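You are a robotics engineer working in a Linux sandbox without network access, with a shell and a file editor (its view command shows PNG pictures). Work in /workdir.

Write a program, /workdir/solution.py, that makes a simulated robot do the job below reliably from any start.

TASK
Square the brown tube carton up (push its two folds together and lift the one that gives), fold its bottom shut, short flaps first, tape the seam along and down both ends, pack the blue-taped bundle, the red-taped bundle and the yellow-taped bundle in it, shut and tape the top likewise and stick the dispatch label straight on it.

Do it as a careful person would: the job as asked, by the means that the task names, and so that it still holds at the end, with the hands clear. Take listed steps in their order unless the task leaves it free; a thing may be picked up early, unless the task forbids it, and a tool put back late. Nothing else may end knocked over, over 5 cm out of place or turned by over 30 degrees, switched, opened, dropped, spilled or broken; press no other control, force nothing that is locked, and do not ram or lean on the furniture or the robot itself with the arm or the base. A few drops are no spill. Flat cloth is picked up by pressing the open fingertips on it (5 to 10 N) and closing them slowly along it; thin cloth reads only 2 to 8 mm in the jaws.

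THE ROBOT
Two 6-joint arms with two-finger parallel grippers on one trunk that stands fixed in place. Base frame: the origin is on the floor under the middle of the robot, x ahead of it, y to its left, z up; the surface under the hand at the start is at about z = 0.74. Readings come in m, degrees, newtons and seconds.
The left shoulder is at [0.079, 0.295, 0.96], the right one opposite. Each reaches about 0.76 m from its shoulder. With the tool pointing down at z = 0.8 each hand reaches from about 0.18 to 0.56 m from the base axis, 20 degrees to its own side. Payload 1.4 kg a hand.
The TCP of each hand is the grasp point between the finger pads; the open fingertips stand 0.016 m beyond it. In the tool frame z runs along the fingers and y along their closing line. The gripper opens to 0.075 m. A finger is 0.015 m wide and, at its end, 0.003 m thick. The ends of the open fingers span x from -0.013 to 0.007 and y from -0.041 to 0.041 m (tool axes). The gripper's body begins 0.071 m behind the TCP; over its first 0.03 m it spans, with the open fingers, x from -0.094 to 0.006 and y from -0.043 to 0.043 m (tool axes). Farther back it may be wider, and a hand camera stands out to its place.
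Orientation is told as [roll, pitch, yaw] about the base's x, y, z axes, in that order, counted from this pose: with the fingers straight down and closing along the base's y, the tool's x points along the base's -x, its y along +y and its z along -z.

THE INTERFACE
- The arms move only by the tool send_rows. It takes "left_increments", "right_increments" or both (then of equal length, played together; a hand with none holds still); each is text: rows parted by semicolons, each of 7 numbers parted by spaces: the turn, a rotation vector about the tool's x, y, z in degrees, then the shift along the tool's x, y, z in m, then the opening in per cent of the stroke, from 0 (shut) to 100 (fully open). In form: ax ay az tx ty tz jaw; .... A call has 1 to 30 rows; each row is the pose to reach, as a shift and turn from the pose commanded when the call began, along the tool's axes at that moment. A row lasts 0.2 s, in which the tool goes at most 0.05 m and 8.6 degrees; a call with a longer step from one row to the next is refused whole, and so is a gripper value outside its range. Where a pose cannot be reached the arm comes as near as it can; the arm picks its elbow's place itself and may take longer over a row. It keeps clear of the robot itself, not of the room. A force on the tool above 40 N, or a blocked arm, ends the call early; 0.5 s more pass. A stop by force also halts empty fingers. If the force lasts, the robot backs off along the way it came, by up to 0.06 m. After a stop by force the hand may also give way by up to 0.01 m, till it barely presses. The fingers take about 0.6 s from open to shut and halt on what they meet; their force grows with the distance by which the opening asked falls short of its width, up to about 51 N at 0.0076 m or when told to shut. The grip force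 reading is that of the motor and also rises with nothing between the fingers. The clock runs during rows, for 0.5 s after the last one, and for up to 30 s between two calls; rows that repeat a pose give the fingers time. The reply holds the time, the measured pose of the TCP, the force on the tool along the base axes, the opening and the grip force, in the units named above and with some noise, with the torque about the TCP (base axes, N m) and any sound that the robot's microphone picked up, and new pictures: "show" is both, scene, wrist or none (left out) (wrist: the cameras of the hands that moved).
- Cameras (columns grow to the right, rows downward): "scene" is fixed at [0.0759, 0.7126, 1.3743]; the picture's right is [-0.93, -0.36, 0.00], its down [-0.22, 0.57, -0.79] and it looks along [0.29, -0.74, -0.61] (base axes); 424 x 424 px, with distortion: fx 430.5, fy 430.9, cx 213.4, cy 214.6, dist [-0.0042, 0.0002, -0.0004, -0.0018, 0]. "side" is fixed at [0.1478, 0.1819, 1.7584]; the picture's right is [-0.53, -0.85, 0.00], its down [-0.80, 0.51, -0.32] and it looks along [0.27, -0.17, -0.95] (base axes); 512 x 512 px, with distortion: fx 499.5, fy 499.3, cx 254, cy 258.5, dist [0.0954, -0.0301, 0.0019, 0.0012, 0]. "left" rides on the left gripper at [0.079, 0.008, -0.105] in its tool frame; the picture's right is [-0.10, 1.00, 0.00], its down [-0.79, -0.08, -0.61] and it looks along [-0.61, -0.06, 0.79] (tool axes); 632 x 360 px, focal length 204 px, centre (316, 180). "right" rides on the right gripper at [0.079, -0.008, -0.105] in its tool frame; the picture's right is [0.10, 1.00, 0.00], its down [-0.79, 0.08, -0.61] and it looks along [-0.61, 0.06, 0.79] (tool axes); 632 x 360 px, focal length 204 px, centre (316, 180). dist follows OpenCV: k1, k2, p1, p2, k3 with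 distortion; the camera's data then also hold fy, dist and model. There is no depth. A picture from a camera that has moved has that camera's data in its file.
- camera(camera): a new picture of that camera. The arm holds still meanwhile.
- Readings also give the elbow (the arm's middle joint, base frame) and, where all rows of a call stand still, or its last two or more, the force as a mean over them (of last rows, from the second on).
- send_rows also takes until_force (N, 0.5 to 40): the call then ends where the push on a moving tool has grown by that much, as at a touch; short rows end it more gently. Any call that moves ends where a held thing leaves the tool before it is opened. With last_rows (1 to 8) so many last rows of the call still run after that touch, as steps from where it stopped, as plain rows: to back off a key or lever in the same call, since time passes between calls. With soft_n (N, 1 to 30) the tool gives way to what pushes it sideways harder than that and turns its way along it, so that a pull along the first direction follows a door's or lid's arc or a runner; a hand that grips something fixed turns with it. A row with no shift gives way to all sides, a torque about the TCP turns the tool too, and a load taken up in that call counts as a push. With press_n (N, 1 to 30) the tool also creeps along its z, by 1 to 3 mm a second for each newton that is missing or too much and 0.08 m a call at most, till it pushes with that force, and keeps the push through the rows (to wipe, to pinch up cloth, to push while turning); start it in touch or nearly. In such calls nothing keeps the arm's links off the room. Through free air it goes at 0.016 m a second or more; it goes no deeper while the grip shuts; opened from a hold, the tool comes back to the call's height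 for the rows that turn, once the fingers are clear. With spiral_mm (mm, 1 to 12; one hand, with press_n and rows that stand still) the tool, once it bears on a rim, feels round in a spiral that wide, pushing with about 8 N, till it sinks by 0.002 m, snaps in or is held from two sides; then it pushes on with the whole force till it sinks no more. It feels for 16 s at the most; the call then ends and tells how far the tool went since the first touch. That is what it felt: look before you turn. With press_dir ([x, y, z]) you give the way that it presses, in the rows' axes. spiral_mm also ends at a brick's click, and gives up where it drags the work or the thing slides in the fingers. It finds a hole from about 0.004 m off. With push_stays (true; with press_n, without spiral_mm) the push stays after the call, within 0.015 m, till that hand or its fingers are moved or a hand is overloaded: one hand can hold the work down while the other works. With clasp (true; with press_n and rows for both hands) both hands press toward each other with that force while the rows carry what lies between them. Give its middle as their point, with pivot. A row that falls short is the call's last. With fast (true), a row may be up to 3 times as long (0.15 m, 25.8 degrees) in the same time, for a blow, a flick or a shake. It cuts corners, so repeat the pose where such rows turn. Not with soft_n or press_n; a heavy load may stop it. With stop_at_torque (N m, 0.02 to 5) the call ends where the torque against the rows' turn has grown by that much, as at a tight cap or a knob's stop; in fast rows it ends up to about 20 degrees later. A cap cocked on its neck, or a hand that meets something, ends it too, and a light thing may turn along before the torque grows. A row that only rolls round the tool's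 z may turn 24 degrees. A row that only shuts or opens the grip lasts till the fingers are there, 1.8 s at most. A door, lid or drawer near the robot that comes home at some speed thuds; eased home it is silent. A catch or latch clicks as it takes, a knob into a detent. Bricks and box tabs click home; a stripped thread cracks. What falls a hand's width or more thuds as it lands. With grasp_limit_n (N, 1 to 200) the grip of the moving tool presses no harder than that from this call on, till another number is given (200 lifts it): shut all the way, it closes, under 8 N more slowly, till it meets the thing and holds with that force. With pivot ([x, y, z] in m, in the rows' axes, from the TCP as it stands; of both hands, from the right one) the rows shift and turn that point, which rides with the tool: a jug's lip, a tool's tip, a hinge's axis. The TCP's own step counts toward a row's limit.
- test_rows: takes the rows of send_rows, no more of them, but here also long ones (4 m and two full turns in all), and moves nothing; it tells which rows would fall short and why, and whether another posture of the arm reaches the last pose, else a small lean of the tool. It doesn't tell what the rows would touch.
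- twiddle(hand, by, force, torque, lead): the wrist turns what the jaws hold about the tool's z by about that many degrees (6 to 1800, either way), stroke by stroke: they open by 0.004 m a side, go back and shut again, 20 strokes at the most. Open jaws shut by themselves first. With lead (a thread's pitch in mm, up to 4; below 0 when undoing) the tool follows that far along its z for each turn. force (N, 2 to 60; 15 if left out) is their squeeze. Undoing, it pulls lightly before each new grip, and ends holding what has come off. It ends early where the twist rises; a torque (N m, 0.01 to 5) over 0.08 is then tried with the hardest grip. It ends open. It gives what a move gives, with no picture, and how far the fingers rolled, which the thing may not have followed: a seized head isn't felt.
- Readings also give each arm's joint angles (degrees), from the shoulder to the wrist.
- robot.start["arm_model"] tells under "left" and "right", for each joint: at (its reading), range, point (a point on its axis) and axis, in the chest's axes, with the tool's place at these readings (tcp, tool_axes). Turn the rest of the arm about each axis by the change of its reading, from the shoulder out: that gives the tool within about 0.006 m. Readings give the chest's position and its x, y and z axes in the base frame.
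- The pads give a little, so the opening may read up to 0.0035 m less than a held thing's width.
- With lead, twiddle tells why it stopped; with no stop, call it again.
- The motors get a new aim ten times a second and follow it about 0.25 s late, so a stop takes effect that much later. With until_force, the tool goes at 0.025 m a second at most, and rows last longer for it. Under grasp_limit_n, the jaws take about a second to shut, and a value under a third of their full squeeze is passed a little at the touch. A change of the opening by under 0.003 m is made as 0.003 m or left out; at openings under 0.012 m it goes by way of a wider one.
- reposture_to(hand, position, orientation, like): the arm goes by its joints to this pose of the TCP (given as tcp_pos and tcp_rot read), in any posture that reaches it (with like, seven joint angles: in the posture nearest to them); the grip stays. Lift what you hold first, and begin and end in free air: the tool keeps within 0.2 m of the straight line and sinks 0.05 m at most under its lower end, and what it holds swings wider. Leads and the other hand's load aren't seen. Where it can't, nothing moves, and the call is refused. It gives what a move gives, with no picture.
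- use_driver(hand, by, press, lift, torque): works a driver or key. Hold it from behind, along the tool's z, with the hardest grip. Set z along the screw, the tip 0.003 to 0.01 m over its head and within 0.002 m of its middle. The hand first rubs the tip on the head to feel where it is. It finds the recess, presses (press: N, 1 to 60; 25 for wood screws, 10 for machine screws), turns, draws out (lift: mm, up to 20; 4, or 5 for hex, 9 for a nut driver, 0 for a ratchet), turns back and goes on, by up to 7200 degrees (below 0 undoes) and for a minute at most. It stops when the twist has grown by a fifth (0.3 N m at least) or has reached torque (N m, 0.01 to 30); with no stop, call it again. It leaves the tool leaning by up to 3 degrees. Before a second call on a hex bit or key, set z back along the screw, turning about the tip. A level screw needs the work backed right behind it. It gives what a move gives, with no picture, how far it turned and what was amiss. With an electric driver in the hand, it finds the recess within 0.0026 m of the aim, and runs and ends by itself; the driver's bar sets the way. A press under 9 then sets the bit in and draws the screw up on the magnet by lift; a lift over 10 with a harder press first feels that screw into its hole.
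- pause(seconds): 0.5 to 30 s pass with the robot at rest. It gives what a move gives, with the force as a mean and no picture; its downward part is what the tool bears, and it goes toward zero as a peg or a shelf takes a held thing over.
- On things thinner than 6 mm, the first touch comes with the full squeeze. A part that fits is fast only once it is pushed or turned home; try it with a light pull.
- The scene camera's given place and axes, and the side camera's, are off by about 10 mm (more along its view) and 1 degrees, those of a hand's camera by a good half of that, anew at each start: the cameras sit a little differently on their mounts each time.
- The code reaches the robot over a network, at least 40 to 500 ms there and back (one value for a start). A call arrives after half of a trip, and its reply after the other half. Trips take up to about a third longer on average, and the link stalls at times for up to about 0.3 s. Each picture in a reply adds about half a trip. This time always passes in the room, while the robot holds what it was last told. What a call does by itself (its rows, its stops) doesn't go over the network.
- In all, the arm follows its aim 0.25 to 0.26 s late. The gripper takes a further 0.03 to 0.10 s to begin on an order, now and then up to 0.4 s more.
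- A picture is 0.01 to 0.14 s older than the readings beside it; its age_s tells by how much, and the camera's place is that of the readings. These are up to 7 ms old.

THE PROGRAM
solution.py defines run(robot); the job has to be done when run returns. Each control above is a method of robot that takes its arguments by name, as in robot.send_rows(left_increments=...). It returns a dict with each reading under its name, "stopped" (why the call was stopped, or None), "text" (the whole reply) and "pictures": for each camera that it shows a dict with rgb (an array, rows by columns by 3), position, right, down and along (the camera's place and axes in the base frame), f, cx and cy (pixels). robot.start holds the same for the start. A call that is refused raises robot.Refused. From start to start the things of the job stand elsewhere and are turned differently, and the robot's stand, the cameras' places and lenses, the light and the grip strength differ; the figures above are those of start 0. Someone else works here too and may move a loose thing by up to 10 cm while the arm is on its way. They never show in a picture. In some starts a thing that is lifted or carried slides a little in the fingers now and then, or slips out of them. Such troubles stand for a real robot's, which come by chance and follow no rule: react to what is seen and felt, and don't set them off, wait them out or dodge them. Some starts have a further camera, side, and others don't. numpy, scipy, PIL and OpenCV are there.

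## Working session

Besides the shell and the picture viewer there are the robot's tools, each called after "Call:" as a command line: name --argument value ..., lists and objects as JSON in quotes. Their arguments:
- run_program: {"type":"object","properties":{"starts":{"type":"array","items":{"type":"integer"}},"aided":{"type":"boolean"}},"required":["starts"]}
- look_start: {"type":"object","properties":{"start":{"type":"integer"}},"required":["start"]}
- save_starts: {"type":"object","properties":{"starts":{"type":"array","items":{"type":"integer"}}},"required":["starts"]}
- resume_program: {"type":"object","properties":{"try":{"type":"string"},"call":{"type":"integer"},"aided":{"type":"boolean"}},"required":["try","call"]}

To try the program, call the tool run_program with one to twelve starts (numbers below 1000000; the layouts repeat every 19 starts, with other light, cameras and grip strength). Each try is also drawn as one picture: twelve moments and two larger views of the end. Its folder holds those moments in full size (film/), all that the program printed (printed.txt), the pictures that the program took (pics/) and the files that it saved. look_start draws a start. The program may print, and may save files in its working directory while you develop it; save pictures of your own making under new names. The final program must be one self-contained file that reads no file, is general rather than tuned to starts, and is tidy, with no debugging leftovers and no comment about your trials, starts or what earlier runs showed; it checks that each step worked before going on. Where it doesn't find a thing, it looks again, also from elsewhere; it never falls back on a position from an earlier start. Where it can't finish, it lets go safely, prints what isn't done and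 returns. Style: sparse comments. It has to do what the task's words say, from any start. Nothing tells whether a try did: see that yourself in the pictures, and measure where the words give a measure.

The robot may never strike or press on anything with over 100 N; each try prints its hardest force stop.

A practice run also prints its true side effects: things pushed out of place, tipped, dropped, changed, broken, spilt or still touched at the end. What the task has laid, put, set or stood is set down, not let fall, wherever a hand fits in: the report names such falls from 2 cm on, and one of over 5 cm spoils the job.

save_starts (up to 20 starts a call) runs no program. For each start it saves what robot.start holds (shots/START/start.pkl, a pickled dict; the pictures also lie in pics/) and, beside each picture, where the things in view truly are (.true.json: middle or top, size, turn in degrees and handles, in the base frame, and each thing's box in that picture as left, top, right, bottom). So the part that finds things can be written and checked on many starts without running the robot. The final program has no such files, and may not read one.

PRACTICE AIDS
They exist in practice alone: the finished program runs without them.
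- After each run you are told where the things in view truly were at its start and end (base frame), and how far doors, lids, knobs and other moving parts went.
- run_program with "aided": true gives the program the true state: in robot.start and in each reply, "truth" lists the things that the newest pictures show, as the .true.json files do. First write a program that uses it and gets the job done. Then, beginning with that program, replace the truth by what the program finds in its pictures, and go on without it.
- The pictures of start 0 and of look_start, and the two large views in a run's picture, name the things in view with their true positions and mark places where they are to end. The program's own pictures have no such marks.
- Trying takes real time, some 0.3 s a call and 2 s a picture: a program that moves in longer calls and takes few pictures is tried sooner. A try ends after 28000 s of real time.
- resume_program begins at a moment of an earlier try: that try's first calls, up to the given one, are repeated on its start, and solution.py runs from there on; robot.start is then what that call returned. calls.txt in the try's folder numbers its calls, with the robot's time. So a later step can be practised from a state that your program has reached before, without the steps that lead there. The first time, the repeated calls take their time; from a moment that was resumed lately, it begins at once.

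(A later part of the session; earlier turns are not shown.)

```bash
cd /workdir; cat src/*.py > solution.py; grep -v -E "^ *[0-9]+     " runs/169_start193/log.txt | cut -c1-150 | head -60; cat lf0.txt
```

```text
 417 == job.turn_over(job.packing)
FORCED NO ROOM
 417 FREE_HANDS   t=724
 426   locate None C(0.437 0.122 171.5) c90 f[90 92 91 92] share [0.91, 0.09, 0.09] n 53 true(0.432 0.039 0.871 -8.0)
FORCED NO ROOM
 426 FREE_HANDS   t=733
 434   locate None C(0.438 0.120 171.4) c90 f[90 93 92 94] share [0.92, 0.1, 0.1] n 51 true(0.432 0.039 0.871 -8.0)
 434   plan turning 11 [along=-0.126 lean=50] 0.2s
 434 TURN_GUN (0.768 -0.073 49.5)  t=737
 434   plan turning 11 [along=-0.126 lean=50] 0.2s
 449   check tape gun False (0.567 -0.084 70.3) true(0.574 -0.087 0.769 77.0)
 449   plan turning 11 [along=-0.126 lean=50] 0.1s
 454   check tape gun True (0.567 -0.084 70.3) true(0.574 -0.087 0.769 77.0)
 476   check tape gun False (0.761 -0.067 49.3) true(0.766 -0.070 0.769 51.0)
 476   plan toppling -9 [swing=50 left_lean=50 camera=-0.724 right_lean=61.9] 0.4s
 476   plan grasping 56 [facing=-0.712 lean=11.7 along=-0.000803 bend=15.1 slant=0.0261] 0.1s
 476   spot (0.402 0.175 176.5) 9 8.5s
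 476 SLIDE (0.402 0.175 176.5)  t=795
 476   plan sliding 19 [left_along=-0.00389 left_yaw=-59.5 left_lean=20.8 right_along=0.0174 right_yaw=46.9 right_lean=42.9] 0.6s
 483   inspect True C(0.438 0.120 170.9) c90 f[90 93 92 94] share [0.93] n 703 true(0.432 0.039 0.871 -8.0)
 490   inspect True C(0.410 0.171 176.4) c90 f[90 94 92 93] share [0.8] n 642 true(0.410 0.089 0.871 -3.0)
 490   plan toppling 5 [swing=50 left_lean=56.2 camera=-0.585 right_lean=68] 0.3s
 490   plan grasping 56 [facing=-1 lean=11.7 along=-0.000349 bend=15 slant=0.00811] 0.1s
 490 TOPPLE   t=821
 490   plan toppling 5 [swing=50 left_lean=56.2 camera=-0.585 right_lean=68] 0.3s
 497   inspect True C(0.410 0.172 176.3) c90 f[90 94 92 93] share [0.95] n 549 true(0.410 0.089 0.871 -3.0)
 506   inspect True L(0.421 0.352 -2.2) c92 f[ 1 -3 -2 -2] share [0.76] n 546 true(0.421 0.346 0.905 0.0)
 506   plan grasping 56 [facing=-0.862 lean=11.7 along=0.000473 bend=15 slant=-0.0121] 0.1s
 506   spot (0.445 0.126 101.5) 11 12.1s
 506 STAND right (0.445 0.126 101.5)  t=848
 506   plan standing 11 [facing=-1 lean=56.3 along=0.0167 bend=15.1 slant=0.0359 last=85.3] 1.5s
 512   inspect True L(0.419 0.348 0.3) c91 f[ 3 -2  0  1] share [0.95] n 557 true(0.421 0.346 0.905 0.0)
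 522   inspect True C(0.448 0.127 101.7) c90 f[5 2 7 3] share [0.93] n 330 true(0.375 0.109 0.792 102.0)
 522 END t=889 cpu=31 MB=181
159_start193 3 here -13 (0.47 0.10 179) 1 (0.40 0.18 176) 7 stand (0.43 0.14 103) 11
142_start60 3 here -35 (0.47 0.10 176) 3 (0.46 0.12 177) 5 stand (0.44 0.12 103) 2
145_start79 3 here -36 (0.47 0.10 176) 8 (0.44 0.14 178) 11 stand (0.44 0.12 103) 11
146_start100 5 here 32
146_start101 6 here -46 (0.40 -0.13 179) 46 (0.40 -0.13 179) 46
146_start102 7 here 32
146_start92 16 here 29
146_start93 17 here -30 (0.42 -0.10 178) 50 (0.42 -0.09 178) 50
146_start94 18 here -70 (0.35 -0.12 180) 33 (0.35 -0.12 -180) 33
146_start96 1 here 1 (0.37 -0.11 -179) 43 (0.37 -0.10 -180) 43
146_start97 2 here -31 (0.38 -0.21 176) 35 (0.39 -0.21 178) 34
146_start98 3 here -58 (0.48 0.10 177) 5 (0.40 0.17 178) 8 stand (0.43 0.14 102) 11
146_start99 4 here -42 (0.40 -0.10 179) 49 (0.40 -0.10 179) 49
152_start103 8 here -56 (0.35 -0.07 179) 39 (0.35 -0.06 179) 39
152_start104 9 here -71 (0.36 -0.12 180) 34 (0.36 -0.12 180) 34
152_start105 10 here -103 (0.33 -0.10 180) 9 (0.33 -0.09 180) 9
152_start106 11 here -34 (0.46 0.07 -178) 27 (0.46 0.07 -178) 26
152_start107 12 here -20 (0.38 -0.13 180) 41 (0.38 -0.12 180) 41
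152_start108 13 here -67 (0.36 -0.12 180) 36 (0.36 -0.11 180) 36
152_start109 14 here -70 (0.38 -0.14 180) 41 (0.38 -0.14 180) 41
152_start110 15 here 29
152_start111 16 here 31
152_start112 17 here -13 (0.43 -0.10 -180) 50 (0.43 -0.10 180) 50
152_start113 18 here -65 (0.36 -0.13 180) 36 (0.36 -0.12 180) 36
152_start114 0 here -43 (0.36 -0.06 -178) 34 (0.36 -0.06 -179) 34
```

```bash
cd /workdir; cat src/*.py > solution.py; python3 -m py_compile solution.py && echo ok; cp solution.py old/solution_final4.py; cp -r src old/src_170; diff old/solution_final3.py solution.py; grep -n -E "open\(|print\(|pickle|truth|experiment" solution.py
```

```text
ok
14a15,18
> class NoRoom(Trouble):
>     """A step cannot be begun with things where they are."""
> 
> 
1374c1378
<             raise Trouble("there is no room for the arms")
---
>             raise NoRoom("there is no room for the arms")
1513a1518,1521
>     def recover(self, troubles):
>         self.free_hands()
>         self.locate(*self.guesses())
> 
1520,1521c1528
<                     self.free_hands()
<                     self.locate(*self.guesses())
---
>                     self.recover(troubles)
2101a2109,2118
>     def gun_at_home(self):
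>         far, turned = self.at[GUN.name].gap(self.homes[GUN.name]) if GUN.name in self.homes else (0, 0)
>         return far < 0.025 and turned < 12
> 
>     def recover(self, troubles):
>         """Where the arms keep finding no room, the gun is put back for the time being."""
>         super().recover(troubles)
>         if [type(trouble) for trouble in troubles[-2:]] == [NoRoom] * 2 and not self.gun_at_home():
>             self.bring_gun(self.homes[GUN.name])
> 
2354c2371
<         if self.well_placed(uses, 10, self.sliding, self.slide, x=(0.3, 0.43, 0.6), y=(-0.32, -0.13, 0.1), yaw=(140, 178, 215)):
---
>         if self.well_placed(uses, 10, self.sliding, self.slide, x=(0.3, 0.43, 0.6), y=(-0.32, -0.13, 0.2), yaw=(140, 178, 215)):
2612,2615d2628
< 
<     def gun_at_home(self):
<         far, turned = self.at[GUN.name].gap(self.homes[GUN.name]) if GUN.name in self.homes else (0, 0)
<         return far < 0.025 and turned < 12
2654:            print("Not done: %s. Reason: %s." % ("; ".join(name for name, _ in steps[k:]), trouble))
```

Call:
run_program --starts '[222,223,224,225,226,227,228,229,230,231,232,233]'

```text
start 222: the program ran to its end; ended at 1187 s after 700 calls; force stops 0; side effects: none; picture: runs/170_start222/film.png
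truly, at the start (base frame, m): brown tube carton middle [0.278, -0.198, 0.742], turned -98.0 degrees; blue-taped bundle middle [0.354, 0.005, 0.758], turned -93.0 degrees; brown tube carton inside top [0.234, -0.192, 0.823], turned -98.0 degrees; red-taped bundle middle [0.38, 0.065, 0.758], turned -90.0 degrees; yellow-taped bundle middle [0.433, 0.158, 0.758], turned -77.0 degrees; dispatch label middle [0.52, -0.439, 0.815], turned -74.0 degrees; brown tube carton front top flap middle [0.368, -0.211, 0.742], turned to 0.0 degrees (shut 90.0, open 0.0); brown tube carton left wall middle [0.283, -0.158, 0.748], turned to 2.0 degrees (shut 90.0, open 0.0); brown tube carton left top flap middle [0.37, -0.171, 0.748], turned to 0.0 degrees (shut 90.0, open 0.0); brown tube carton back wall middle [0.255, -0.356, 0.751], turned to 178.0 degrees (shut 90.0, open 0.0); brown tube carton back top flap middle [0.345, -0.37, 0.751], turned to 0.0 degrees (shut 90.0, open 0.0); brown tube carton front bottom flap middle [0.187, -0.185, 0.742], turned to 0.0 degrees (shut 90.0, open 0.0); brown tube carton left bottom flap middle [0.197, -0.146, 0.748], turned to 0.0 degrees (shut 90.0, open 0.0); brown tube carton back bottom flap middle [0.164, -0.343, 0.751], turned to 0.0 degrees (shut 90.0, open 0.0); label feeder middle [0.545, -0.432, 0.777], turned -74.0 degrees; leaflet middle [0.65, -0.122, 0.873], turned -94.0 degrees
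truly, at the end (base frame, m): brown tube carton middle [0.307, -0.224, 0.792], turned 121.0 degrees; dispatch label middle [0.336, -0.19, 0.845], turned 32.0 degrees; brown tube carton front top flap middle [0.342, -0.204, 0.843], turned to 90.1 degrees (shut 90.0, open 0.0); brown tube carton left top flap middle [0.419, -0.252, 0.839], turned to 89.8 degrees (shut 90.0, open 0.0); brown tube carton left wall middle [0.439, -0.287, 0.792], turned to 89.8 degrees (shut 90.0, open 0.0); blue tape gun middle [0.351, -0.605, 0.769], turned 3.0 degrees; brown tube carton back top flap middle [0.412, -0.161, 0.843], turned to 90.1 degrees (shut 90.0, open 0.0); brown tube carton right top flap middle [0.336, -0.113, 0.839], turned to 89.8 degrees (shut 90.0, open 0.0); label feeder middle [0.545, -0.432, 0.777], turned -74.0 degrees; brown tube carton back wall middle [0.447, -0.141, 0.792], turned to 90.2 degrees (shut 90.0, open 0.0); brown tube carton right wall middle [0.315, -0.078, 0.792], turned to 89.8 degrees (shut 90.0, open 0.0)
truly, parts that move: brown tube carton front top flap turns from 90 (shut) to 0 (open) degrees: 0 at the start, -6.4 to 90.3 on the way, 90.1 at the end; brown tube carton left wall turns from 90 (shut) to 0 (open) degrees: 2 at the start, 2 to 116.2 on the way, 89.8 at the end; brown tube carton left top flap turns from 90 (shut) to 0 (open) degrees: 0 at the start, -4.2 to 104.8 on the way, 89.8 at the end; brown tube carton back wall turns from 90 (shut) to 0 (open) degrees: 178 at the start, 63.8 to 178 on the way, 90.2 at the end; brown tube carton back top flap turns from 90 (shut) to 0 (open) degrees: 0 at the start, -0.3 to 90.3 on the way, 90.1 at the end; brown tube carton front bottom flap turns from 90 (shut) to 0 (open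) degrees: 0 at the start, -0.4 to 90.3 on the way, 90 at the end; brown tube carton left bottom flap turns from 90 (shut) to 0 (open) degrees: 0 at the start, 0 to 131.8 on the way, 89.7 at the end; brown tube carton back bottom flap turns from 90 (shut) to 0 (open) degrees: 0 at the start, -9.8 to 90.3 on the way, 90 at the end

start 223: the program ran to its end; ended at 1767 s after 875 calls; force stops 0; side effects: none; picture: runs/170_start223/film.png
truly, at the start (base frame, m): brown tube carton middle [0.292, -0.147, 0.742], turned -76.0 degrees; blue-taped bundle middle [0.398, 0.022, 0.758], turned -91.0 degrees; brown tube carton inside top [0.249, -0.158, 0.823], turned -76.0 degrees; red-taped bundle middle [0.347, 0.113, 0.758], turned -91.0 degrees; yellow-taped bundle middle [0.364, 0.231, 0.758], turned -56.0 degrees; dispatch label middle [0.584, -0.354, 0.815], turned -87.0 degrees; brown tube carton back wall middle [0.331, -0.302, 0.751], turned to 178.0 degrees (shut 90.0, open 0.0); brown tube carton front top flap middle [0.381, -0.125, 0.742], turned to 0.0 degrees (shut 90.0, open 0.0); brown tube carton back top flap middle [0.42, -0.28, 0.751], turned to 0.0 degrees (shut 90.0, open 0.0); brown tube carton left wall middle [0.282, -0.108, 0.748], turned to 2.0 degrees (shut 90.0, open 0.0); brown tube carton left top flap middle [0.367, -0.087, 0.748], turned to 0.0 degrees (shut 90.0, open 0.0); brown tube carton right wall middle [0.341, -0.342, 0.745], turned to 2.0 degrees (shut 90.0, open 0.0); brown tube carton front bottom flap middle [0.204, -0.169, 0.742], turned to 0.0 degrees (shut 90.0, open 0.0); brown tube carton back bottom flap middle [0.242, -0.325, 0.751], turned to 0.0 degrees (shut 90.0, open 0.0); brown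 tube carton right top flap middle [0.426, -0.32, 0.745], turned to -0.0 degrees (shut 90.0, open 0.0); brown tube carton left bottom flap middle [0.198, -0.13, 0.748], turned to 0.0 degrees (shut 90.0, open 0.0)
truly, at the end (base frame, m): brown tube carton middle [0.319, -0.173, 0.792], turned 126.0 degrees; dispatch label middle [0.344, -0.146, 0.845], turned -145.0 degrees; blue tape gun middle [0.342, -0.546, 0.769], turned 6.0 degrees; brown tube carton front top flap middle [0.352, -0.149, 0.843], turned to 90.1 degrees (shut 90.0, open 0.0); brown tube carton left top flap middle [0.433, -0.189, 0.839], turned to 89.8 degrees (shut 90.0, open 0.0); brown tube carton left wall middle [0.457, -0.222, 0.792], turned to 89.8 degrees (shut 90.0, open 0.0); brown tube carton back top flap middle [0.418, -0.099, 0.843], turned to 90.1 degrees (shut 90.0, open 0.0); brown tube carton right top flap middle [0.337, -0.059, 0.839], turned to 89.8 degrees (shut 90.0, open 0.0); label feeder middle [0.61, -0.352, 0.777], turned -87.0 degrees; brown tube carton back wall middle [0.451, -0.075, 0.792], turned to 90.2 degrees (shut 90.0, open 0.0); brown tube carton right wall middle [0.313, -0.026, 0.792], turned to 89.8 degrees (shut 90.0, open 0.0)
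truly, parts that move: brown tube carton back wall turns from 90 (shut) to 0 (open) degrees: 178 at the start, 58.4 to 178 on the way, 90.2 at the end; brown tube carton front top flap turns from 90 (shut) to 0 (open) degrees: 0 at the start, -15.5 to 90.3 on the way, 90.1 at the end; brown tube carton back top flap turns from 90 (shut) to 0 (open) degrees: 0 at the start, -1.2 to 90.3 on the way, 90.1 at the end; brown tube carton left wall turns from 90 (shut) to 0 (open) degrees: 2 at the start, 2 to 121.6 on the way, 89.8 at the end; brown tube carton left top flap turns from 90 (shut) to 0 (open) degrees: 0 at the start, -2.6 to 107.5 on the way, 89.8 at the end; brown tube carton right wall turns from 90 (shut) to 0 (open) degrees: 2 at the start, 2 to 121.6 on the way, 89.8 at the end; brown tube carton front bottom flap turns from 90 (shut) to 0 (open) degrees: 0 at the start, -11.4 to 90.3 on the way, 90 at the end; brown tube carton back bottom flap turns from 90 (shut) to 0 (open) degrees: 0 at the start, -14 to 90.3 on the way, 90 at the end

start 224: the program ran to its end; ended at 2142 s after 1042 calls; force stops 0; side effects: none; picture: runs/170_start224/film.png
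truly, at the start (base frame, m): brown tube carton middle [0.432, -0.115, 0.742], turned -73.0 degrees; blue-taped bundle middle [0.57, 0.088, 0.758], turned 103.0 degrees; brown tube carton inside top [0.39, -0.129, 0.823], turned -73.0 degrees; red-taped bundle middle [0.53, 0.165, 0.758], turned -90.0 degrees; yellow-taped bundle middle [0.44, 0.263, 0.758], turned -94.0 degrees; dispatch label middle [0.679, -0.331, 0.815], turned -97.0 degrees; brown tube carton front bottom flap middle [0.345, -0.142, 0.742], turned to 0.0 degrees (shut 90.0, open 0.0); brown tube carton left bottom flap middle [0.337, -0.103, 0.748], turned to 0.0 degrees (shut 90.0, open 0.0); brown tube carton back bottom flap middle [0.393, -0.295, 0.751], turned to 0.0 degrees (shut 90.0, open 0.0); brown tube carton left wall middle [0.42, -0.077, 0.748], turned to 2.0 degrees (shut 90.0, open 0.0); brown tube carton back wall middle [0.48, -0.268, 0.751], turned to 178.0 degrees (shut 90.0, open 0.0); brown tube carton front top flap middle [0.519, -0.088, 0.742], turned to 0.0 degrees (shut 90.0, open 0.0); brown tube carton left top flap middle [0.504, -0.051, 0.748], turned to 0.0 degrees (shut 90.0, open 0.0); brown tube carton back top flap middle [0.567, -0.241, 0.751], turned to 0.0 degrees (shut 90.0, open 0.0); blue tape gun middle [0.493, -0.498, 0.769], turned 5.0 degrees; label feeder middle [0.705, -0.334, 0.777], turned -97.0 degrees
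truly, at the end (base frame, m): brown tube carton middle [0.458, -0.126, 0.792], turned 156.0 degrees; blue-taped bundle middle [0.438, -0.057, 0.816], turned -74.0 degrees; red-taped bundle middle [0.518, 0.0, 0.765], turned -112.0 degrees; dispatch label middle [0.687, -0.332, 0.832], turned -97.0 degrees; brown tube carton front top flap middle [0.467, -0.107, 0.878], turned to 31.4 degrees (shut 90.0, open 0.0); brown tube carton back top flap middle [0.511, -0.005, 0.868], turned to 51.6 degrees (shut 90.0, open 0.0); brown tube carton right top flap middle [0.411, -0.016, 0.818], turned to 121.4 degrees (shut 90.0, open 0.0); brown tube carton right wall middle [0.38, -0.002, 0.792], turned to 89.5 degrees (shut 90.0, open 0.0); brown tube carton left top flap middle [0.565, -0.084, 0.841], turned to 86.9 degrees (shut 90.0, open 0.0); brown tube carton back wall middle [0.524, 0.024, 0.792], turned to 90.5 degrees (shut 90.0, open 0.0); brown tube carton left wall middle [0.602, -0.1, 0.792], turned to 89.5 degrees (shut 90.0, open 0.0); brown tube carton left bottom flap middle [0.565, -0.084, 0.745], turned to 89.7 degrees (shut 90.0, open 0.0); blue tape gun middle [0.612, -0.369, 0.786], turned 100.0 degrees
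truly, parts that move: brown tube carton front bottom flap turns from 90 (shut) to 0 (open) degrees: 0 at the start, -1.2 to 90.3 on the way, 90 at the end; brown tube carton left bottom flap turns from 90 (shut) to 0 (open) degrees: 0 at the start, -0.2 to 130.4 on the way, 89.7 at the end; brown tube carton back bottom flap turns from 90 (shut) to 0 (open) degrees: 0 at the start, -10.1 to 90.3 on the way, 90 at the end; brown tube carton left wall turns from 90 (shut) to 0 (open) degrees: 2 at the start, 2 to 118.5 on the way, 89.5 at the end; brown tube carton back wall turns from 90 (shut) to 0 (open) degrees: 178 at the start, 61.5 to 178 on the way, 90.5 at the end; brown tube carton front top flap turns from 90 (shut) to 0 (open) degrees: 0 at the start, -4.3 to 55.9 on the way, 31.4 at the end; brown tube carton left top flap turns from 90 (shut) to 0 (open) degrees: 0 at the start, 0 to 100.9 on the way, 86.9 at the end; brown tube carton back top flap turns from 90 (shut) to 0 (open) degrees: 0 at the start, -1.1 to 89.4 on the way, 51.6 at the end
Not done: shut and tape the top; stick the label on; put the tape gun back. Reason: there is no room for the arms.

start 225: the program ran to its end; ended at 1286 s after 714 calls; force stops 0; side effects: none; picture: runs/170_start225/film.png
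truly, at the start (base frame, m): brown tube carton middle [0.417, -0.134, 0.742], turned -90.0 degrees; blue-taped bundle middle [0.507, 0.038, 0.758], turned 95.0 degrees; brown tube carton inside top [0.372, -0.134, 0.823], turned -90.0 degrees; red-taped bundle middle [0.532, 0.106, 0.758], turned -89.0 degrees; yellow-taped bundle middle [0.55, 0.195, 0.758], turned 77.0 degrees; dispatch label middle [0.654, -0.363, 0.815], turned -109.0 degrees; brown tube carton front bottom flap middle [0.326, -0.134, 0.742], turned to 0.0 degrees (shut 90.0, open 0.0); brown tube carton left bottom flap middle [0.33, -0.094, 0.748], turned to 0.0 degrees (shut 90.0, open 0.0); brown tube carton left wall middle [0.417, -0.094, 0.748], turned to 2.0 degrees (shut 90.0, open 0.0); brown tube carton back bottom flap middle [0.325, -0.294, 0.751], turned to 0.0 degrees (shut 90.0, open 0.0); brown tube carton back wall middle [0.416, -0.294, 0.751], turned to 178.0 degrees (shut 90.0, open 0.0); brown tube carton front top flap middle [0.508, -0.134, 0.742], turned to 0.0 degrees (shut 90.0, open 0.0); brown tube carton left top flap middle [0.505, -0.094, 0.748], turned to 0.0 degrees (shut 90.0, open 0.0); brown tube carton right bottom flap middle [0.329, -0.334, 0.745], turned to -0.0 degrees (shut 90.0, open 0.0); brown tube carton right wall middle [0.416, -0.334, 0.745], turned to 2.0 degrees (shut 90.0, open 0.0); brown tube carton back top flap middle [0.508, -0.294, 0.751], turned to 0.0 degrees (shut 90.0, open 0.0)
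truly, at the end (base frame, m): brown tube carton middle [0.409, -0.099, 0.792], turned 152.0 degrees; dispatch label middle [0.422, -0.061, 0.845], turned -119.0 degrees; blue tape gun middle [0.49, -0.551, 0.769], turned 5.0 degrees; brown tube carton front top flap middle [0.429, -0.064, 0.843], turned to 90.2 degrees (shut 90.0, open 0.0); brown tube carton left top flap middle [0.52, -0.066, 0.839], turned to 89.9 degrees (shut 90.0, open 0.0); brown tube carton right wall middle [0.341, 0.03, 0.792], turned to 89.8 degrees (shut 90.0, open 0.0); brown tube carton front bottom flap middle [0.429, -0.064, 0.742], turned to 90.0 degrees (shut 90.0, open 0.0); brown tube carton right top flap middle [0.376, 0.011, 0.839], turned to 89.9 degrees (shut 90.0, open 0.0)
truly, parts that move: brown tube carton front bottom flap turns from 90 (shut) to 0 (open) degrees: 0 at the start, -1.3 to 90.3 on the way, 90 at the end; brown tube carton left bottom flap turns from 90 (shut) to 0 (open) degrees: 0 at the start, 0 to 131.1 on the way, 89.7 at the end; brown tube carton left wall turns from 90 (shut) to 0 (open) degrees: 2 at the start, 2 to 120.7 on the way, 89.8 at the end; brown tube carton back bottom flap turns from 90 (shut) to 0 (open) degrees: 0 at the start, -9.4 to 90.3 on the way, 90 at the end; brown tube carton back wall turns from 90 (shut) to 0 (open) degrees: 178 at the start, 59.3 to 178 on the way, 90.2 at the end; brown tube carton front top flap turns from 90 (shut) to 0 (open) degrees: 0 at the start, -5.2 to 90.3 on the way, 90.2 at the end; brown tube carton left top flap turns from 90 (shut) to 0 (open) degrees: 0 at the start, -6.3 to 104.3 on the way, 89.9 at the end; brown tube carton right bottom flap turns from 90 (shut) to 0 (open) degrees: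 -0 at the start, -0 to 96.6 on the way, 89.7 at the end

start 226: the program ran to its end; ended at 1466 s after 731 calls; force stops 0; side effects: none; picture: runs/170_start226/film.png
truly, at the start (base frame, m): brown tube carton middle [0.36, -0.09, 0.742], turned -90.0 degrees; blue-taped bundle middle [0.376, 0.097, 0.758], turned -97.0 degrees; brown tube carton inside top [0.315, -0.09, 0.823], turned -90.0 degrees; red-taped bundle middle [0.348, 0.184, 0.758], turned 96.0 degrees; yellow-taped bundle middle [0.426, 0.324, 0.758], turned 135.0 degrees; dispatch label middle [0.585, -0.3, 0.815], turned -90.0 degrees; brown tube carton front bottom flap middle [0.269, -0.09, 0.742], turned to 0.0 degrees (shut 90.0, open 0.0); brown tube carton left bottom flap middle [0.273, -0.05, 0.748], turned to 0.0 degrees (shut 90.0, open 0.0); brown tube carton left wall middle [0.36, -0.05, 0.748], turned to 2.0 degrees (shut 90.0, open 0.0); brown tube carton back bottom flap middle [0.269, -0.25, 0.751], turned to 0.0 degrees (shut 90.0, open 0.0); brown tube carton back wall middle [0.36, -0.25, 0.751], turned to 178.0 degrees (shut 90.0, open 0.0); brown tube carton front top flap middle [0.451, -0.09, 0.742], turned to 0.0 degrees (shut 90.0, open 0.0); brown tube carton left top flap middle [0.447, -0.05, 0.748], turned to 0.0 degrees (shut 90.0, open 0.0); brown tube carton back top flap middle [0.451, -0.25, 0.751], turned to 0.0 degrees (shut 90.0, open 0.0); label feeder middle [0.611, -0.3, 0.777], turned -90.0 degrees; blue tape gun middle [0.393, -0.498, 0.769], turned 5.0 degrees
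truly, at the end (base frame, m): brown tube carton middle [0.41, -0.124, 0.792], turned 149.0 degrees; dispatch label middle [0.428, -0.088, 0.845], turned -121.0 degrees; blue tape gun middle [0.394, -0.496, 0.769], turned 6.0 degrees; ball bearing middle [0.045, 0.48, 0.744], turned 180.0 degrees; brown tube carton front top flap middle [0.431, -0.089, 0.843], turned to 90.1 degrees (shut 90.0, open 0.0); nylon parts holder middle [-0.028, 0.542, 0.756], turned 180.0 degrees; label feeder middle [0.611, -0.3, 0.777], turned -90.0 degrees; brown tube carton left top flap middle [0.521, -0.096, 0.839], turned to 89.8 degrees (shut 90.0, open 0.0); brown tube carton right top flap middle [0.383, -0.012, 0.839], turned to 89.8 degrees (shut 90.0, open 0.0); brown tube carton front bottom flap middle [0.431, -0.089, 0.742], turned to 90.0 degrees (shut 90.0, open 0.0); brown tube carton right wall middle [0.348, 0.01, 0.792], turned to 89.8 degrees (shut 90.0, open 0.0)
truly, parts that move: brown tube carton front bottom flap turns from 90 (shut) to 0 (open) degrees: 0 at the start, -0.4 to 90.3 on the way, 90 at the end; brown tube carton left bottom flap turns from 90 (shut) to 0 (open) degrees: 0 at the start, 0 to 133.8 on the way, 89.7 at the end; brown tube carton left wall turns from 90 (shut) to 0 (open) degrees: 2 at the start, 2 to 119.6 on the way, 89.8 at the end; brown tube carton back bottom flap turns from 90 (shut) to 0 (open) degrees: 0 at the start, -12.3 to 90.3 on the way, 90 at the end; brown tube carton back wall turns from 90 (shut) to 0 (open) degrees: 178 at the start, 60.4 to 178 on the way, 90.2 at the end; brown tube carton front top flap turns from 90 (shut) to 0 (open) degrees: 0 at the start, -4.2 to 90.3 on the way, 90.1 at the end; brown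 tube carton left top flap turns from 90 (shut) to 0 (open) degrees: 0 at the start, -2 to 104.3 on the way, 89.8 at the end; brown tube carton back top flap turns from 90 (shut) to 0 (open) degrees: 0 at the start, -1.1 to 90.3 on the way, 90.1 at the end

start 227: the program ran to its end; ended at 1369 s after 712 calls; force stops 0; side effects: none; picture: runs/170_start227/film.png
truly, at the start (base frame, m): brown tube carton middle [0.362, -0.19, 0.742], turned -74.0 degrees; blue-taped bundle middle [0.498, 0.016, 0.758], turned 1.0 degrees; brown tube carton inside top [0.319, -0.203, 0.823], turned -74.0 degrees; red-taped bundle middle [0.367, 0.262, 0.758], turned -99.0 degrees; yellow-taped bundle middle [0.265, 0.121, 0.758], turned -70.0 degrees; dispatch label middle [0.605, -0.357, 0.815], turned -72.0 degrees; brown tube carton left bottom flap middle [0.267, -0.176, 0.748], turned to 0.0 degrees (shut 90.0, open 0.0); brown tube carton left wall middle [0.351, -0.151, 0.748], turned to 2.0 degrees (shut 90.0, open 0.0); brown tube carton front bottom flap middle [0.275, -0.216, 0.742], turned to 0.0 degrees (shut 90.0, open 0.0); brown tube carton left top flap middle [0.435, -0.127, 0.748], turned to 0.0 degrees (shut 90.0, open 0.0); brown tube carton front top flap middle [0.45, -0.164, 0.742], turned to 0.0 degrees (shut 90.0, open 0.0); brown tube carton back bottom flap middle [0.32, -0.369, 0.751], turned to 0.0 degrees (shut 90.0, open 0.0); brown tube carton back wall middle [0.407, -0.343, 0.751], turned to 178.0 degrees (shut 90.0, open 0.0); brown tube carton back top flap middle [0.495, -0.318, 0.751], turned to 0.0 degrees (shut 90.0, open 0.0); brown tube carton right wall middle [0.419, -0.382, 0.745], turned to 2.0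 degrees (shut 90.0, open 0.0); leaflet middle [0.664, -0.022, 0.873], turned -91.0 degrees
truly, at the end (base frame, m): brown tube carton middle [0.328, -0.182, 0.792], turned 127.0 degrees; dispatch label middle [0.361, -0.159, 0.845], turned -144.0 degrees; blue tape gun middle [0.344, -0.553, 0.769], turned 4.0 degrees; brown tube carton front top flap middle [0.36, -0.157, 0.843], turned to 90.1 degrees (shut 90.0, open 0.0); brown tube carton left top flap middle [0.442, -0.197, 0.839], turned to 89.8 degrees (shut 90.0, open 0.0); brown tube carton left wall middle [0.466, -0.23, 0.792], turned to 89.9 degrees (shut 90.0, open 0.0); brown tube carton back top flap middle [0.426, -0.108, 0.843], turned to 90.1 degrees (shut 90.0, open 0.0); brown tube carton right top flap middle [0.344, -0.068, 0.839], turned to 89.8 degrees (shut 90.0, open 0.0); brown tube carton back wall middle [0.458, -0.083, 0.792], turned to 90.1 degrees (shut 90.0, open 0.0); brown tube carton right wall middle [0.32, -0.035, 0.792], turned to 89.9 degrees (shut 90.0, open 0.0); label feeder middle [0.63, -0.349, 0.777], turned -72.0 degrees
truly, parts that move: brown tube carton left bottom flap turns from 90 (shut) to 0 (open) degrees: 0 at the start, 0 to 133.8 on the way, 89.7 at the end; brown tube carton left wall turns from 90 (shut) to 0 (open) degrees: 2 at the start, 2 to 120 on the way, 89.9 at the end; brown tube carton front bottom flap turns from 90 (shut) to 0 (open) degrees: 0 at the start, -0.4 to 90.3 on the way, 90 at the end; brown tube carton left top flap turns from 90 (shut) to 0 (open) degrees: 0 at the start, -2.9 to 103.1 on the way, 89.8 at the end; brown tube carton front top flap turns from 90 (shut) to 0 (open) degrees: 0 at the start, -5.9 to 90.3 on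 the way, 90.1 at the end; brown tube carton back bottom flap turns from 90 (shut) to 0 (open) degrees: 0 at the start, -12.6 to 90.3 on the way, 90 at the end; brown tube carton back wall turns from 90 (shut) to 0 (open) degrees: 178 at the start, 60 to 178 on the way, 90.1 at the end; brown tube carton back top flap turns from 90 (shut) to 0 (open) degrees: 0 at the start, -0.5 to 90.3 on the way, 90.1 at the end

start 228: the program ran to its end; ended at 1390 s after 735 calls; force stops 0; side effects: tc bundle2 was dropped, not set down; yellow-taped bundle was let fall 17 cm into its place; picture: runs/170_start228/film.png
truly, at the start (base frame, m): brown tube carton middle [0.345, -0.054, 0.742], turned -101.0 degrees; blue-taped bundle middle [0.341, 0.131, 0.758], turned -95.0 degrees; brown tube carton inside top [0.301, -0.046, 0.823], turned -101.0 degrees; red-taped bundle middle [0.407, 0.256, 0.758], turned -101.0 degrees; yellow-taped bundle middle [0.415, 0.342, 0.758], turned 91.0 degrees; dispatch label middle [0.518, -0.234, 0.815], turned -88.0 degrees; brown tube carton front bottom flap middle [0.255, -0.037, 0.742], turned to 0.0 degrees (shut 90.0, open 0.0); brown tube carton left bottom flap middle [0.267, 0.002, 0.748], turned to 0.0 degrees (shut 90.0, open 0.0); brown tube carton left wall middle [0.352, -0.015, 0.748], turned to 2.0 degrees (shut 90.0, open 0.0); brown tube carton back bottom flap middle [0.225, -0.194, 0.751], turned to 0.0 degrees (shut 90.0, open 0.0); brown tube carton back wall middle [0.315, -0.211, 0.751], turned to 178.0 degrees (shut 90.0, open 0.0); brown tube carton left top flap middle [0.438, -0.031, 0.748], turned to 0.0 degrees (shut 90.0, open 0.0); brown tube carton front top flap middle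 [0.434, -0.071, 0.742], turned to 0.0 degrees (shut 90.0, open 0.0); brown tube carton back top flap middle [0.404, -0.228, 0.751], turned to 0.0 degrees (shut 90.0, open 0.0); leaflet middle [0.652, 0.084, 0.873], turned -92.0 degrees; label feeder middle [0.543, -0.233, 0.777], turned -88.0 degrees
truly, at the end (base frame, m): brown tube carton middle [0.303, 0.175, 0.792], turned 87.0 degrees; blue-taped bundle middle [0.342, 0.165, 0.765], turned -2.0 degrees; brown tube carton inside top [0.384, 0.17, 0.748], turned 87.0 degrees; red-taped bundle middle [0.445, 0.17, 0.765], turned 177.0 degrees; yellow-taped bundle middle [0.359, 0.142, 0.825], turned -36.0 degrees; dispatch label middle [0.518, -0.234, 0.815], turned -88.0 degrees; brown tube carton right top flap middle [0.391, 0.292, 0.88], turned to 0.8 degrees (shut 90.0, open 0.0); blue tape gun middle [0.342, -0.448, 0.769], turned 5.0 degrees; brown tube carton front top flap middle [0.294, 0.175, 0.883], turned to -13.1 degrees (shut 90.0, open 0.0); brown tube carton right wall middle [0.391, 0.293, 0.792], turned to 89.6 degrees (shut 90.0, open 0.0); brown tube carton right bottom flap middle [0.389, 0.252, 0.745], turned to 89.7 degrees (shut 90.0, open 0.0); brown tube carton back top flap middle [0.471, 0.167, 0.883], turned to -6.5 degrees (shut 90.0, open 0.0); brown tube carton front bottom flap middle [0.343, 0.172, 0.742], turned to 90.0 degrees (shut 90.0, open 0.0); brown tube carton back wall middle [0.466, 0.167, 0.792], turned to 90.4 degrees (shut 90.0, open 0.0); label feeder middle [0.543, -0.233, 0.777], turned -88.0 degrees; brown tube carton left top flap middle [0.379, 0.054, 0.88], turned to 6.8 degrees (shut 90.0, open 0.0)
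truly, parts that move: brown tube carton front bottom flap turns from 90 (shut) to 0 (open) degrees: 0 at the start, -12.4 to 90.3 on the way, 90 at the end; brown tube carton left bottom flap turns from 90 (shut) to 0 (open) degrees: 0 at the start, -0.2 to 132.1 on the way, 89.7 at the end; brown tube carton left wall turns from 90 (shut) to 0 (open) degrees: 2 at the start, 2 to 119.8 on the way, 89.6 at the end; brown tube carton back bottom flap turns from 90 (shut) to 0 (open) degrees: 0 at the start, -14.1 to 90.3 on the way, 90 at the end; brown tube carton back wall turns from 90 (shut) to 0 (open) degrees: 178 at the start, 60.2 to 178 on the way, 90.4 at the end; brown tube carton left top flap turns from 90 (shut) to 0 (open) degrees: 0 at the start, -3.7 to 22.7 on the way, 6.8 at the end; brown tube carton front top flap turns from 90 (shut) to 0 (open) degrees: 0 at the start, -16.5 to 5.1 on the way, -13.1 at the end; brown tube carton back top flap turns from 90 (shut) to 0 (open) degrees: 0 at the start, -14.1 to 4.8 on the way, -6.5 at the end
Not done: shut and tape the top; stick the label on; put the tape gun back. Reason: a short flap has caught on a long one.

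start 229: the program ran to its end; ended at 1324 s after 763 calls; force stops 0; side effects: none; picture: runs/170_start229/film.png
truly, at the start (base frame, m): brown tube carton middle [0.331, -0.141, 0.742], turned -77.0 degrees; blue-taped bundle middle [0.366, 0.041, 0.758], turned -94.0 degrees; brown tube carton inside top [0.287, -0.151, 0.823], turned -77.0 degrees; red-taped bundle middle [0.408, 0.126, 0.758], turned -92.0 degrees; yellow-taped bundle middle [0.42, 0.266, 0.758], turned 133.0 degrees; dispatch label middle [0.587, -0.348, 0.815], turned -93.0 degrees; brown tube carton back wall middle [0.366, -0.297, 0.751], turned to 178.0 degrees (shut 90.0, open 0.0); brown tube carton back top flap middle [0.455, -0.276, 0.751], turned to 0.0 degrees (shut 90.0, open 0.0); brown tube carton back bottom flap middle [0.277, -0.317, 0.751], turned to 0.0 degrees (shut 90.0, open 0.0); brown tube carton left wall middle [0.322, -0.102, 0.748], turned to 2.0 degrees (shut 90.0, open 0.0); brown tube carton front top flap middle [0.42, -0.12, 0.742], turned to 0.0 degrees (shut 90.0, open 0.0); brown tube carton front bottom flap middle [0.241, -0.161, 0.742], turned to 0.0 degrees (shut 90.0, open 0.0); brown tube carton left top flap middle [0.407, -0.082, 0.748], turned to 0.0 degrees (shut 90.0, open 0.0); brown tube carton left bottom flap middle [0.236, -0.121, 0.748], turned to 0.0 degrees (shut 90.0, open 0.0); label feeder middle [0.613, -0.349, 0.777], turned -93.0 degrees; blue tape gun middle [0.393, -0.548, 0.769], turned 5.0 degrees
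truly, at the end (base frame, m): brown tube carton middle [0.322, -0.198, 0.792], turned 122.0 degrees; dispatch label middle [0.352, -0.164, 0.845], turned 30.0 degrees; brown tube carton front top flap middle [0.357, -0.176, 0.843], turned to 90.1 degrees (shut 90.0, open 0.0); brown tube carton left top flap middle [0.434, -0.223, 0.839], turned to 89.8 degrees (shut 90.0, open 0.0); blue tape gun middle [0.393, -0.549, 0.769], turned 5.0 degrees; brown tube carton left wall middle [0.456, -0.258, 0.792], turned to 89.9 degrees (shut 90.0, open 0.0); brown tube carton back top flap middle [0.426, -0.132, 0.843], turned to 90.1 degrees (shut 90.0, open 0.0); ball bearing middle [0.045, 0.43, 0.744], turned 180.0 degrees; brown tube carton right top flap middle [0.348, -0.085, 0.839], turned to 89.9 degrees (shut 90.0, open 0.0); ball bearing middle [0.045, 0.5, 0.744], turned 180.0 degrees; fibre vane middle [-0.028, 0.412, 0.755], turned 0.0 degrees; fibre vane middle [-0.028, 0.446, 0.755], turned 0.0 degrees; fibre vane middle [-0.028, 0.48, 0.755], turned 0.0 degrees; brown tube carton back wall middle [0.461, -0.111, 0.792], turned to 90.1 degrees (shut 90.0, open 0.0); fibre vane middle [-0.028, 0.514, 0.755], turned 0.0 degrees; slotted rotor middle [-0.028, 0.564, 0.785], turned 0.0 degrees
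truly, parts that move: brown tube carton back wall turns from 90 (shut) to 0 (open) degrees: 178 at the start, 58.4 to 178 on the way, 90.1 at the end; brown tube carton back top flap turns from 90 (shut) to 0 (open) degrees: 0 at the start, -4 to 90.3 on the way, 90.1 at the end; brown tube carton back bottom flap turns from 90 (shut) to 0 (open) degrees: 0 at the start, -12.9 to 90.3 on the way, 90 at the end; brown tube carton left wall turns from 90 (shut) to 0 (open) degrees: 2 at the start, 2 to 121.6 on the way, 89.9 at the end; brown tube carton front top flap turns from 90 (shut) to 0 (open) degrees: 0 at the start, -9.6 to 90.3 on the way, 90.1 at the end; brown tube carton front bottom flap turns from 90 (shut) to 0 (open) degrees: 0 at the start, -1.4 to 90.3 on the way, 90 at the end; brown tube carton left top flap turns from 90 (shut) to 0 (open) degrees: 0 at the start, -2.7 to 103.2 on the way, 89.8 at the end; brown tube carton left bottom flap turns from 90 (shut) to 0 (open) degrees: 0 at the start, -2 to 130.8 on the way, 89.7 at the end

start 230: the program ran to its end; ended at 1717 s after 829 calls; force stops 0; side effects: none; picture: runs/170_start230/film.png
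truly, at the start (base frame, m): brown tube carton middle [0.389, -0.237, 0.742], turned -90.0 degrees; blue-taped bundle middle [0.552, -0.114, 0.758], turned 7.0 degrees; brown tube carton inside top [0.344, -0.237, 0.823], turned -90.0 degrees; red-taped bundle middle [0.377, 0.029, 0.758], turned -84.0 degrees; yellow-taped bundle middle [0.332, 0.158, 0.758], turned -116.0 degrees; dispatch label middle [0.561, -0.426, 0.815], turned -106.0 degrees; brown tube carton back bottom flap middle [0.297, -0.397, 0.751], turned to 0.0 degrees (shut 90.0, open 0.0); brown tube carton front bottom flap middle [0.298, -0.237, 0.742], turned to 0.0 degrees (shut 90.0, open 0.0); brown tube carton left bottom flap middle [0.302, -0.197, 0.748], turned to 0.0 degrees (shut 90.0, open 0.0); brown tube carton back wall middle [0.388, -0.397, 0.751], turned to 178.0 degrees (shut 90.0, open 0.0); brown tube carton left wall middle [0.389, -0.197, 0.748], turned to 2.0 degrees (shut 90.0, open 0.0); brown tube carton back top flap middle [0.48, -0.398, 0.751], turned to 0.0 degrees (shut 90.0, open 0.0); brown tube carton front top flap middle [0.48, -0.238, 0.742], turned to 0.0 degrees (shut 90.0, open 0.0); brown tube carton left top flap middle [0.477, -0.198, 0.748], turned to 0.0 degrees (shut 90.0, open 0.0); blue tape gun middle [0.394, -0.598, 0.769], turned 5.0 degrees; label feeder middle [0.586, -0.433, 0.777], turned -106.0 degrees
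truly, at the end (base frame, m): brown tube carton middle [0.405, -0.194, 0.792], turned 143.0 degrees; dispatch label middle [0.425, -0.154, 0.845], turned -126.0 degrees; blue tape gun middle [0.393, -0.597, 0.769], turned 6.0 degrees; brown tube carton front top flap middle [0.429, -0.161, 0.843], turned to 90.0 degrees (shut 90.0, open 0.0); brown tube carton left top flap middle [0.519, -0.176, 0.839], turned to 89.7 degrees (shut 90.0, open 0.0); brown tube carton right top flap middle [0.389, -0.079, 0.839], turned to 89.8 degrees (shut 90.0, open 0.0); label feeder middle [0.586, -0.433, 0.777], turned -106.0 degrees; brown tube carton back top flap middle [0.478, -0.095, 0.843], turned to 90.0 degrees (shut 90.0, open 0.0); brown tube carton right wall middle [0.356, -0.055, 0.792], turned to 89.9 degrees (shut 90.0, open 0.0)
truly, parts that move: brown tube carton back bottom flap turns from 90 (shut) to 0 (open) degrees: 0 at the start, -8.4 to 90.3 on the way, 90 at the end; brown tube carton front bottom flap turns from 90 (shut) to 0 (open) degrees: 0 at the start, -0.6 to 90.3 on the way, 90 at the end; brown tube carton left bottom flap turns from 90 (shut) to 0 (open) degrees: 0 at the start, 0 to 132.7 on the way, 89.7 at the end; brown tube carton back wall turns from 90 (shut) to 0 (open) degrees: 178 at the start, 60.3 to 178 on the way, 90.1 at the end; brown tube carton left wall turns from 90 (shut) to 0 (open) degrees: 2 at the start, 2 to 119.7 on the way, 89.9 at the end; brown tube carton back top flap turns from 90 (shut) to 0 (open) degrees: 0 at the start, -3.4 to 90.3 on the way, 90 at the end; brown tube carton front top flap turns from 90 (shut) to 0 (open) degrees: 0 at the start, -5.8 to 90.3 on the way, 90 at the end; brown tube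 carton left top flap turns from 90 (shut) to 0 (open) degrees: 0 at the start, -3.3 to 105.6 on the way, 89.7 at the end

start 231: the program ran to its end; ended at 1602 s after 936 calls; force stops 0; side effects: none; picture: runs/170_start231/film.png
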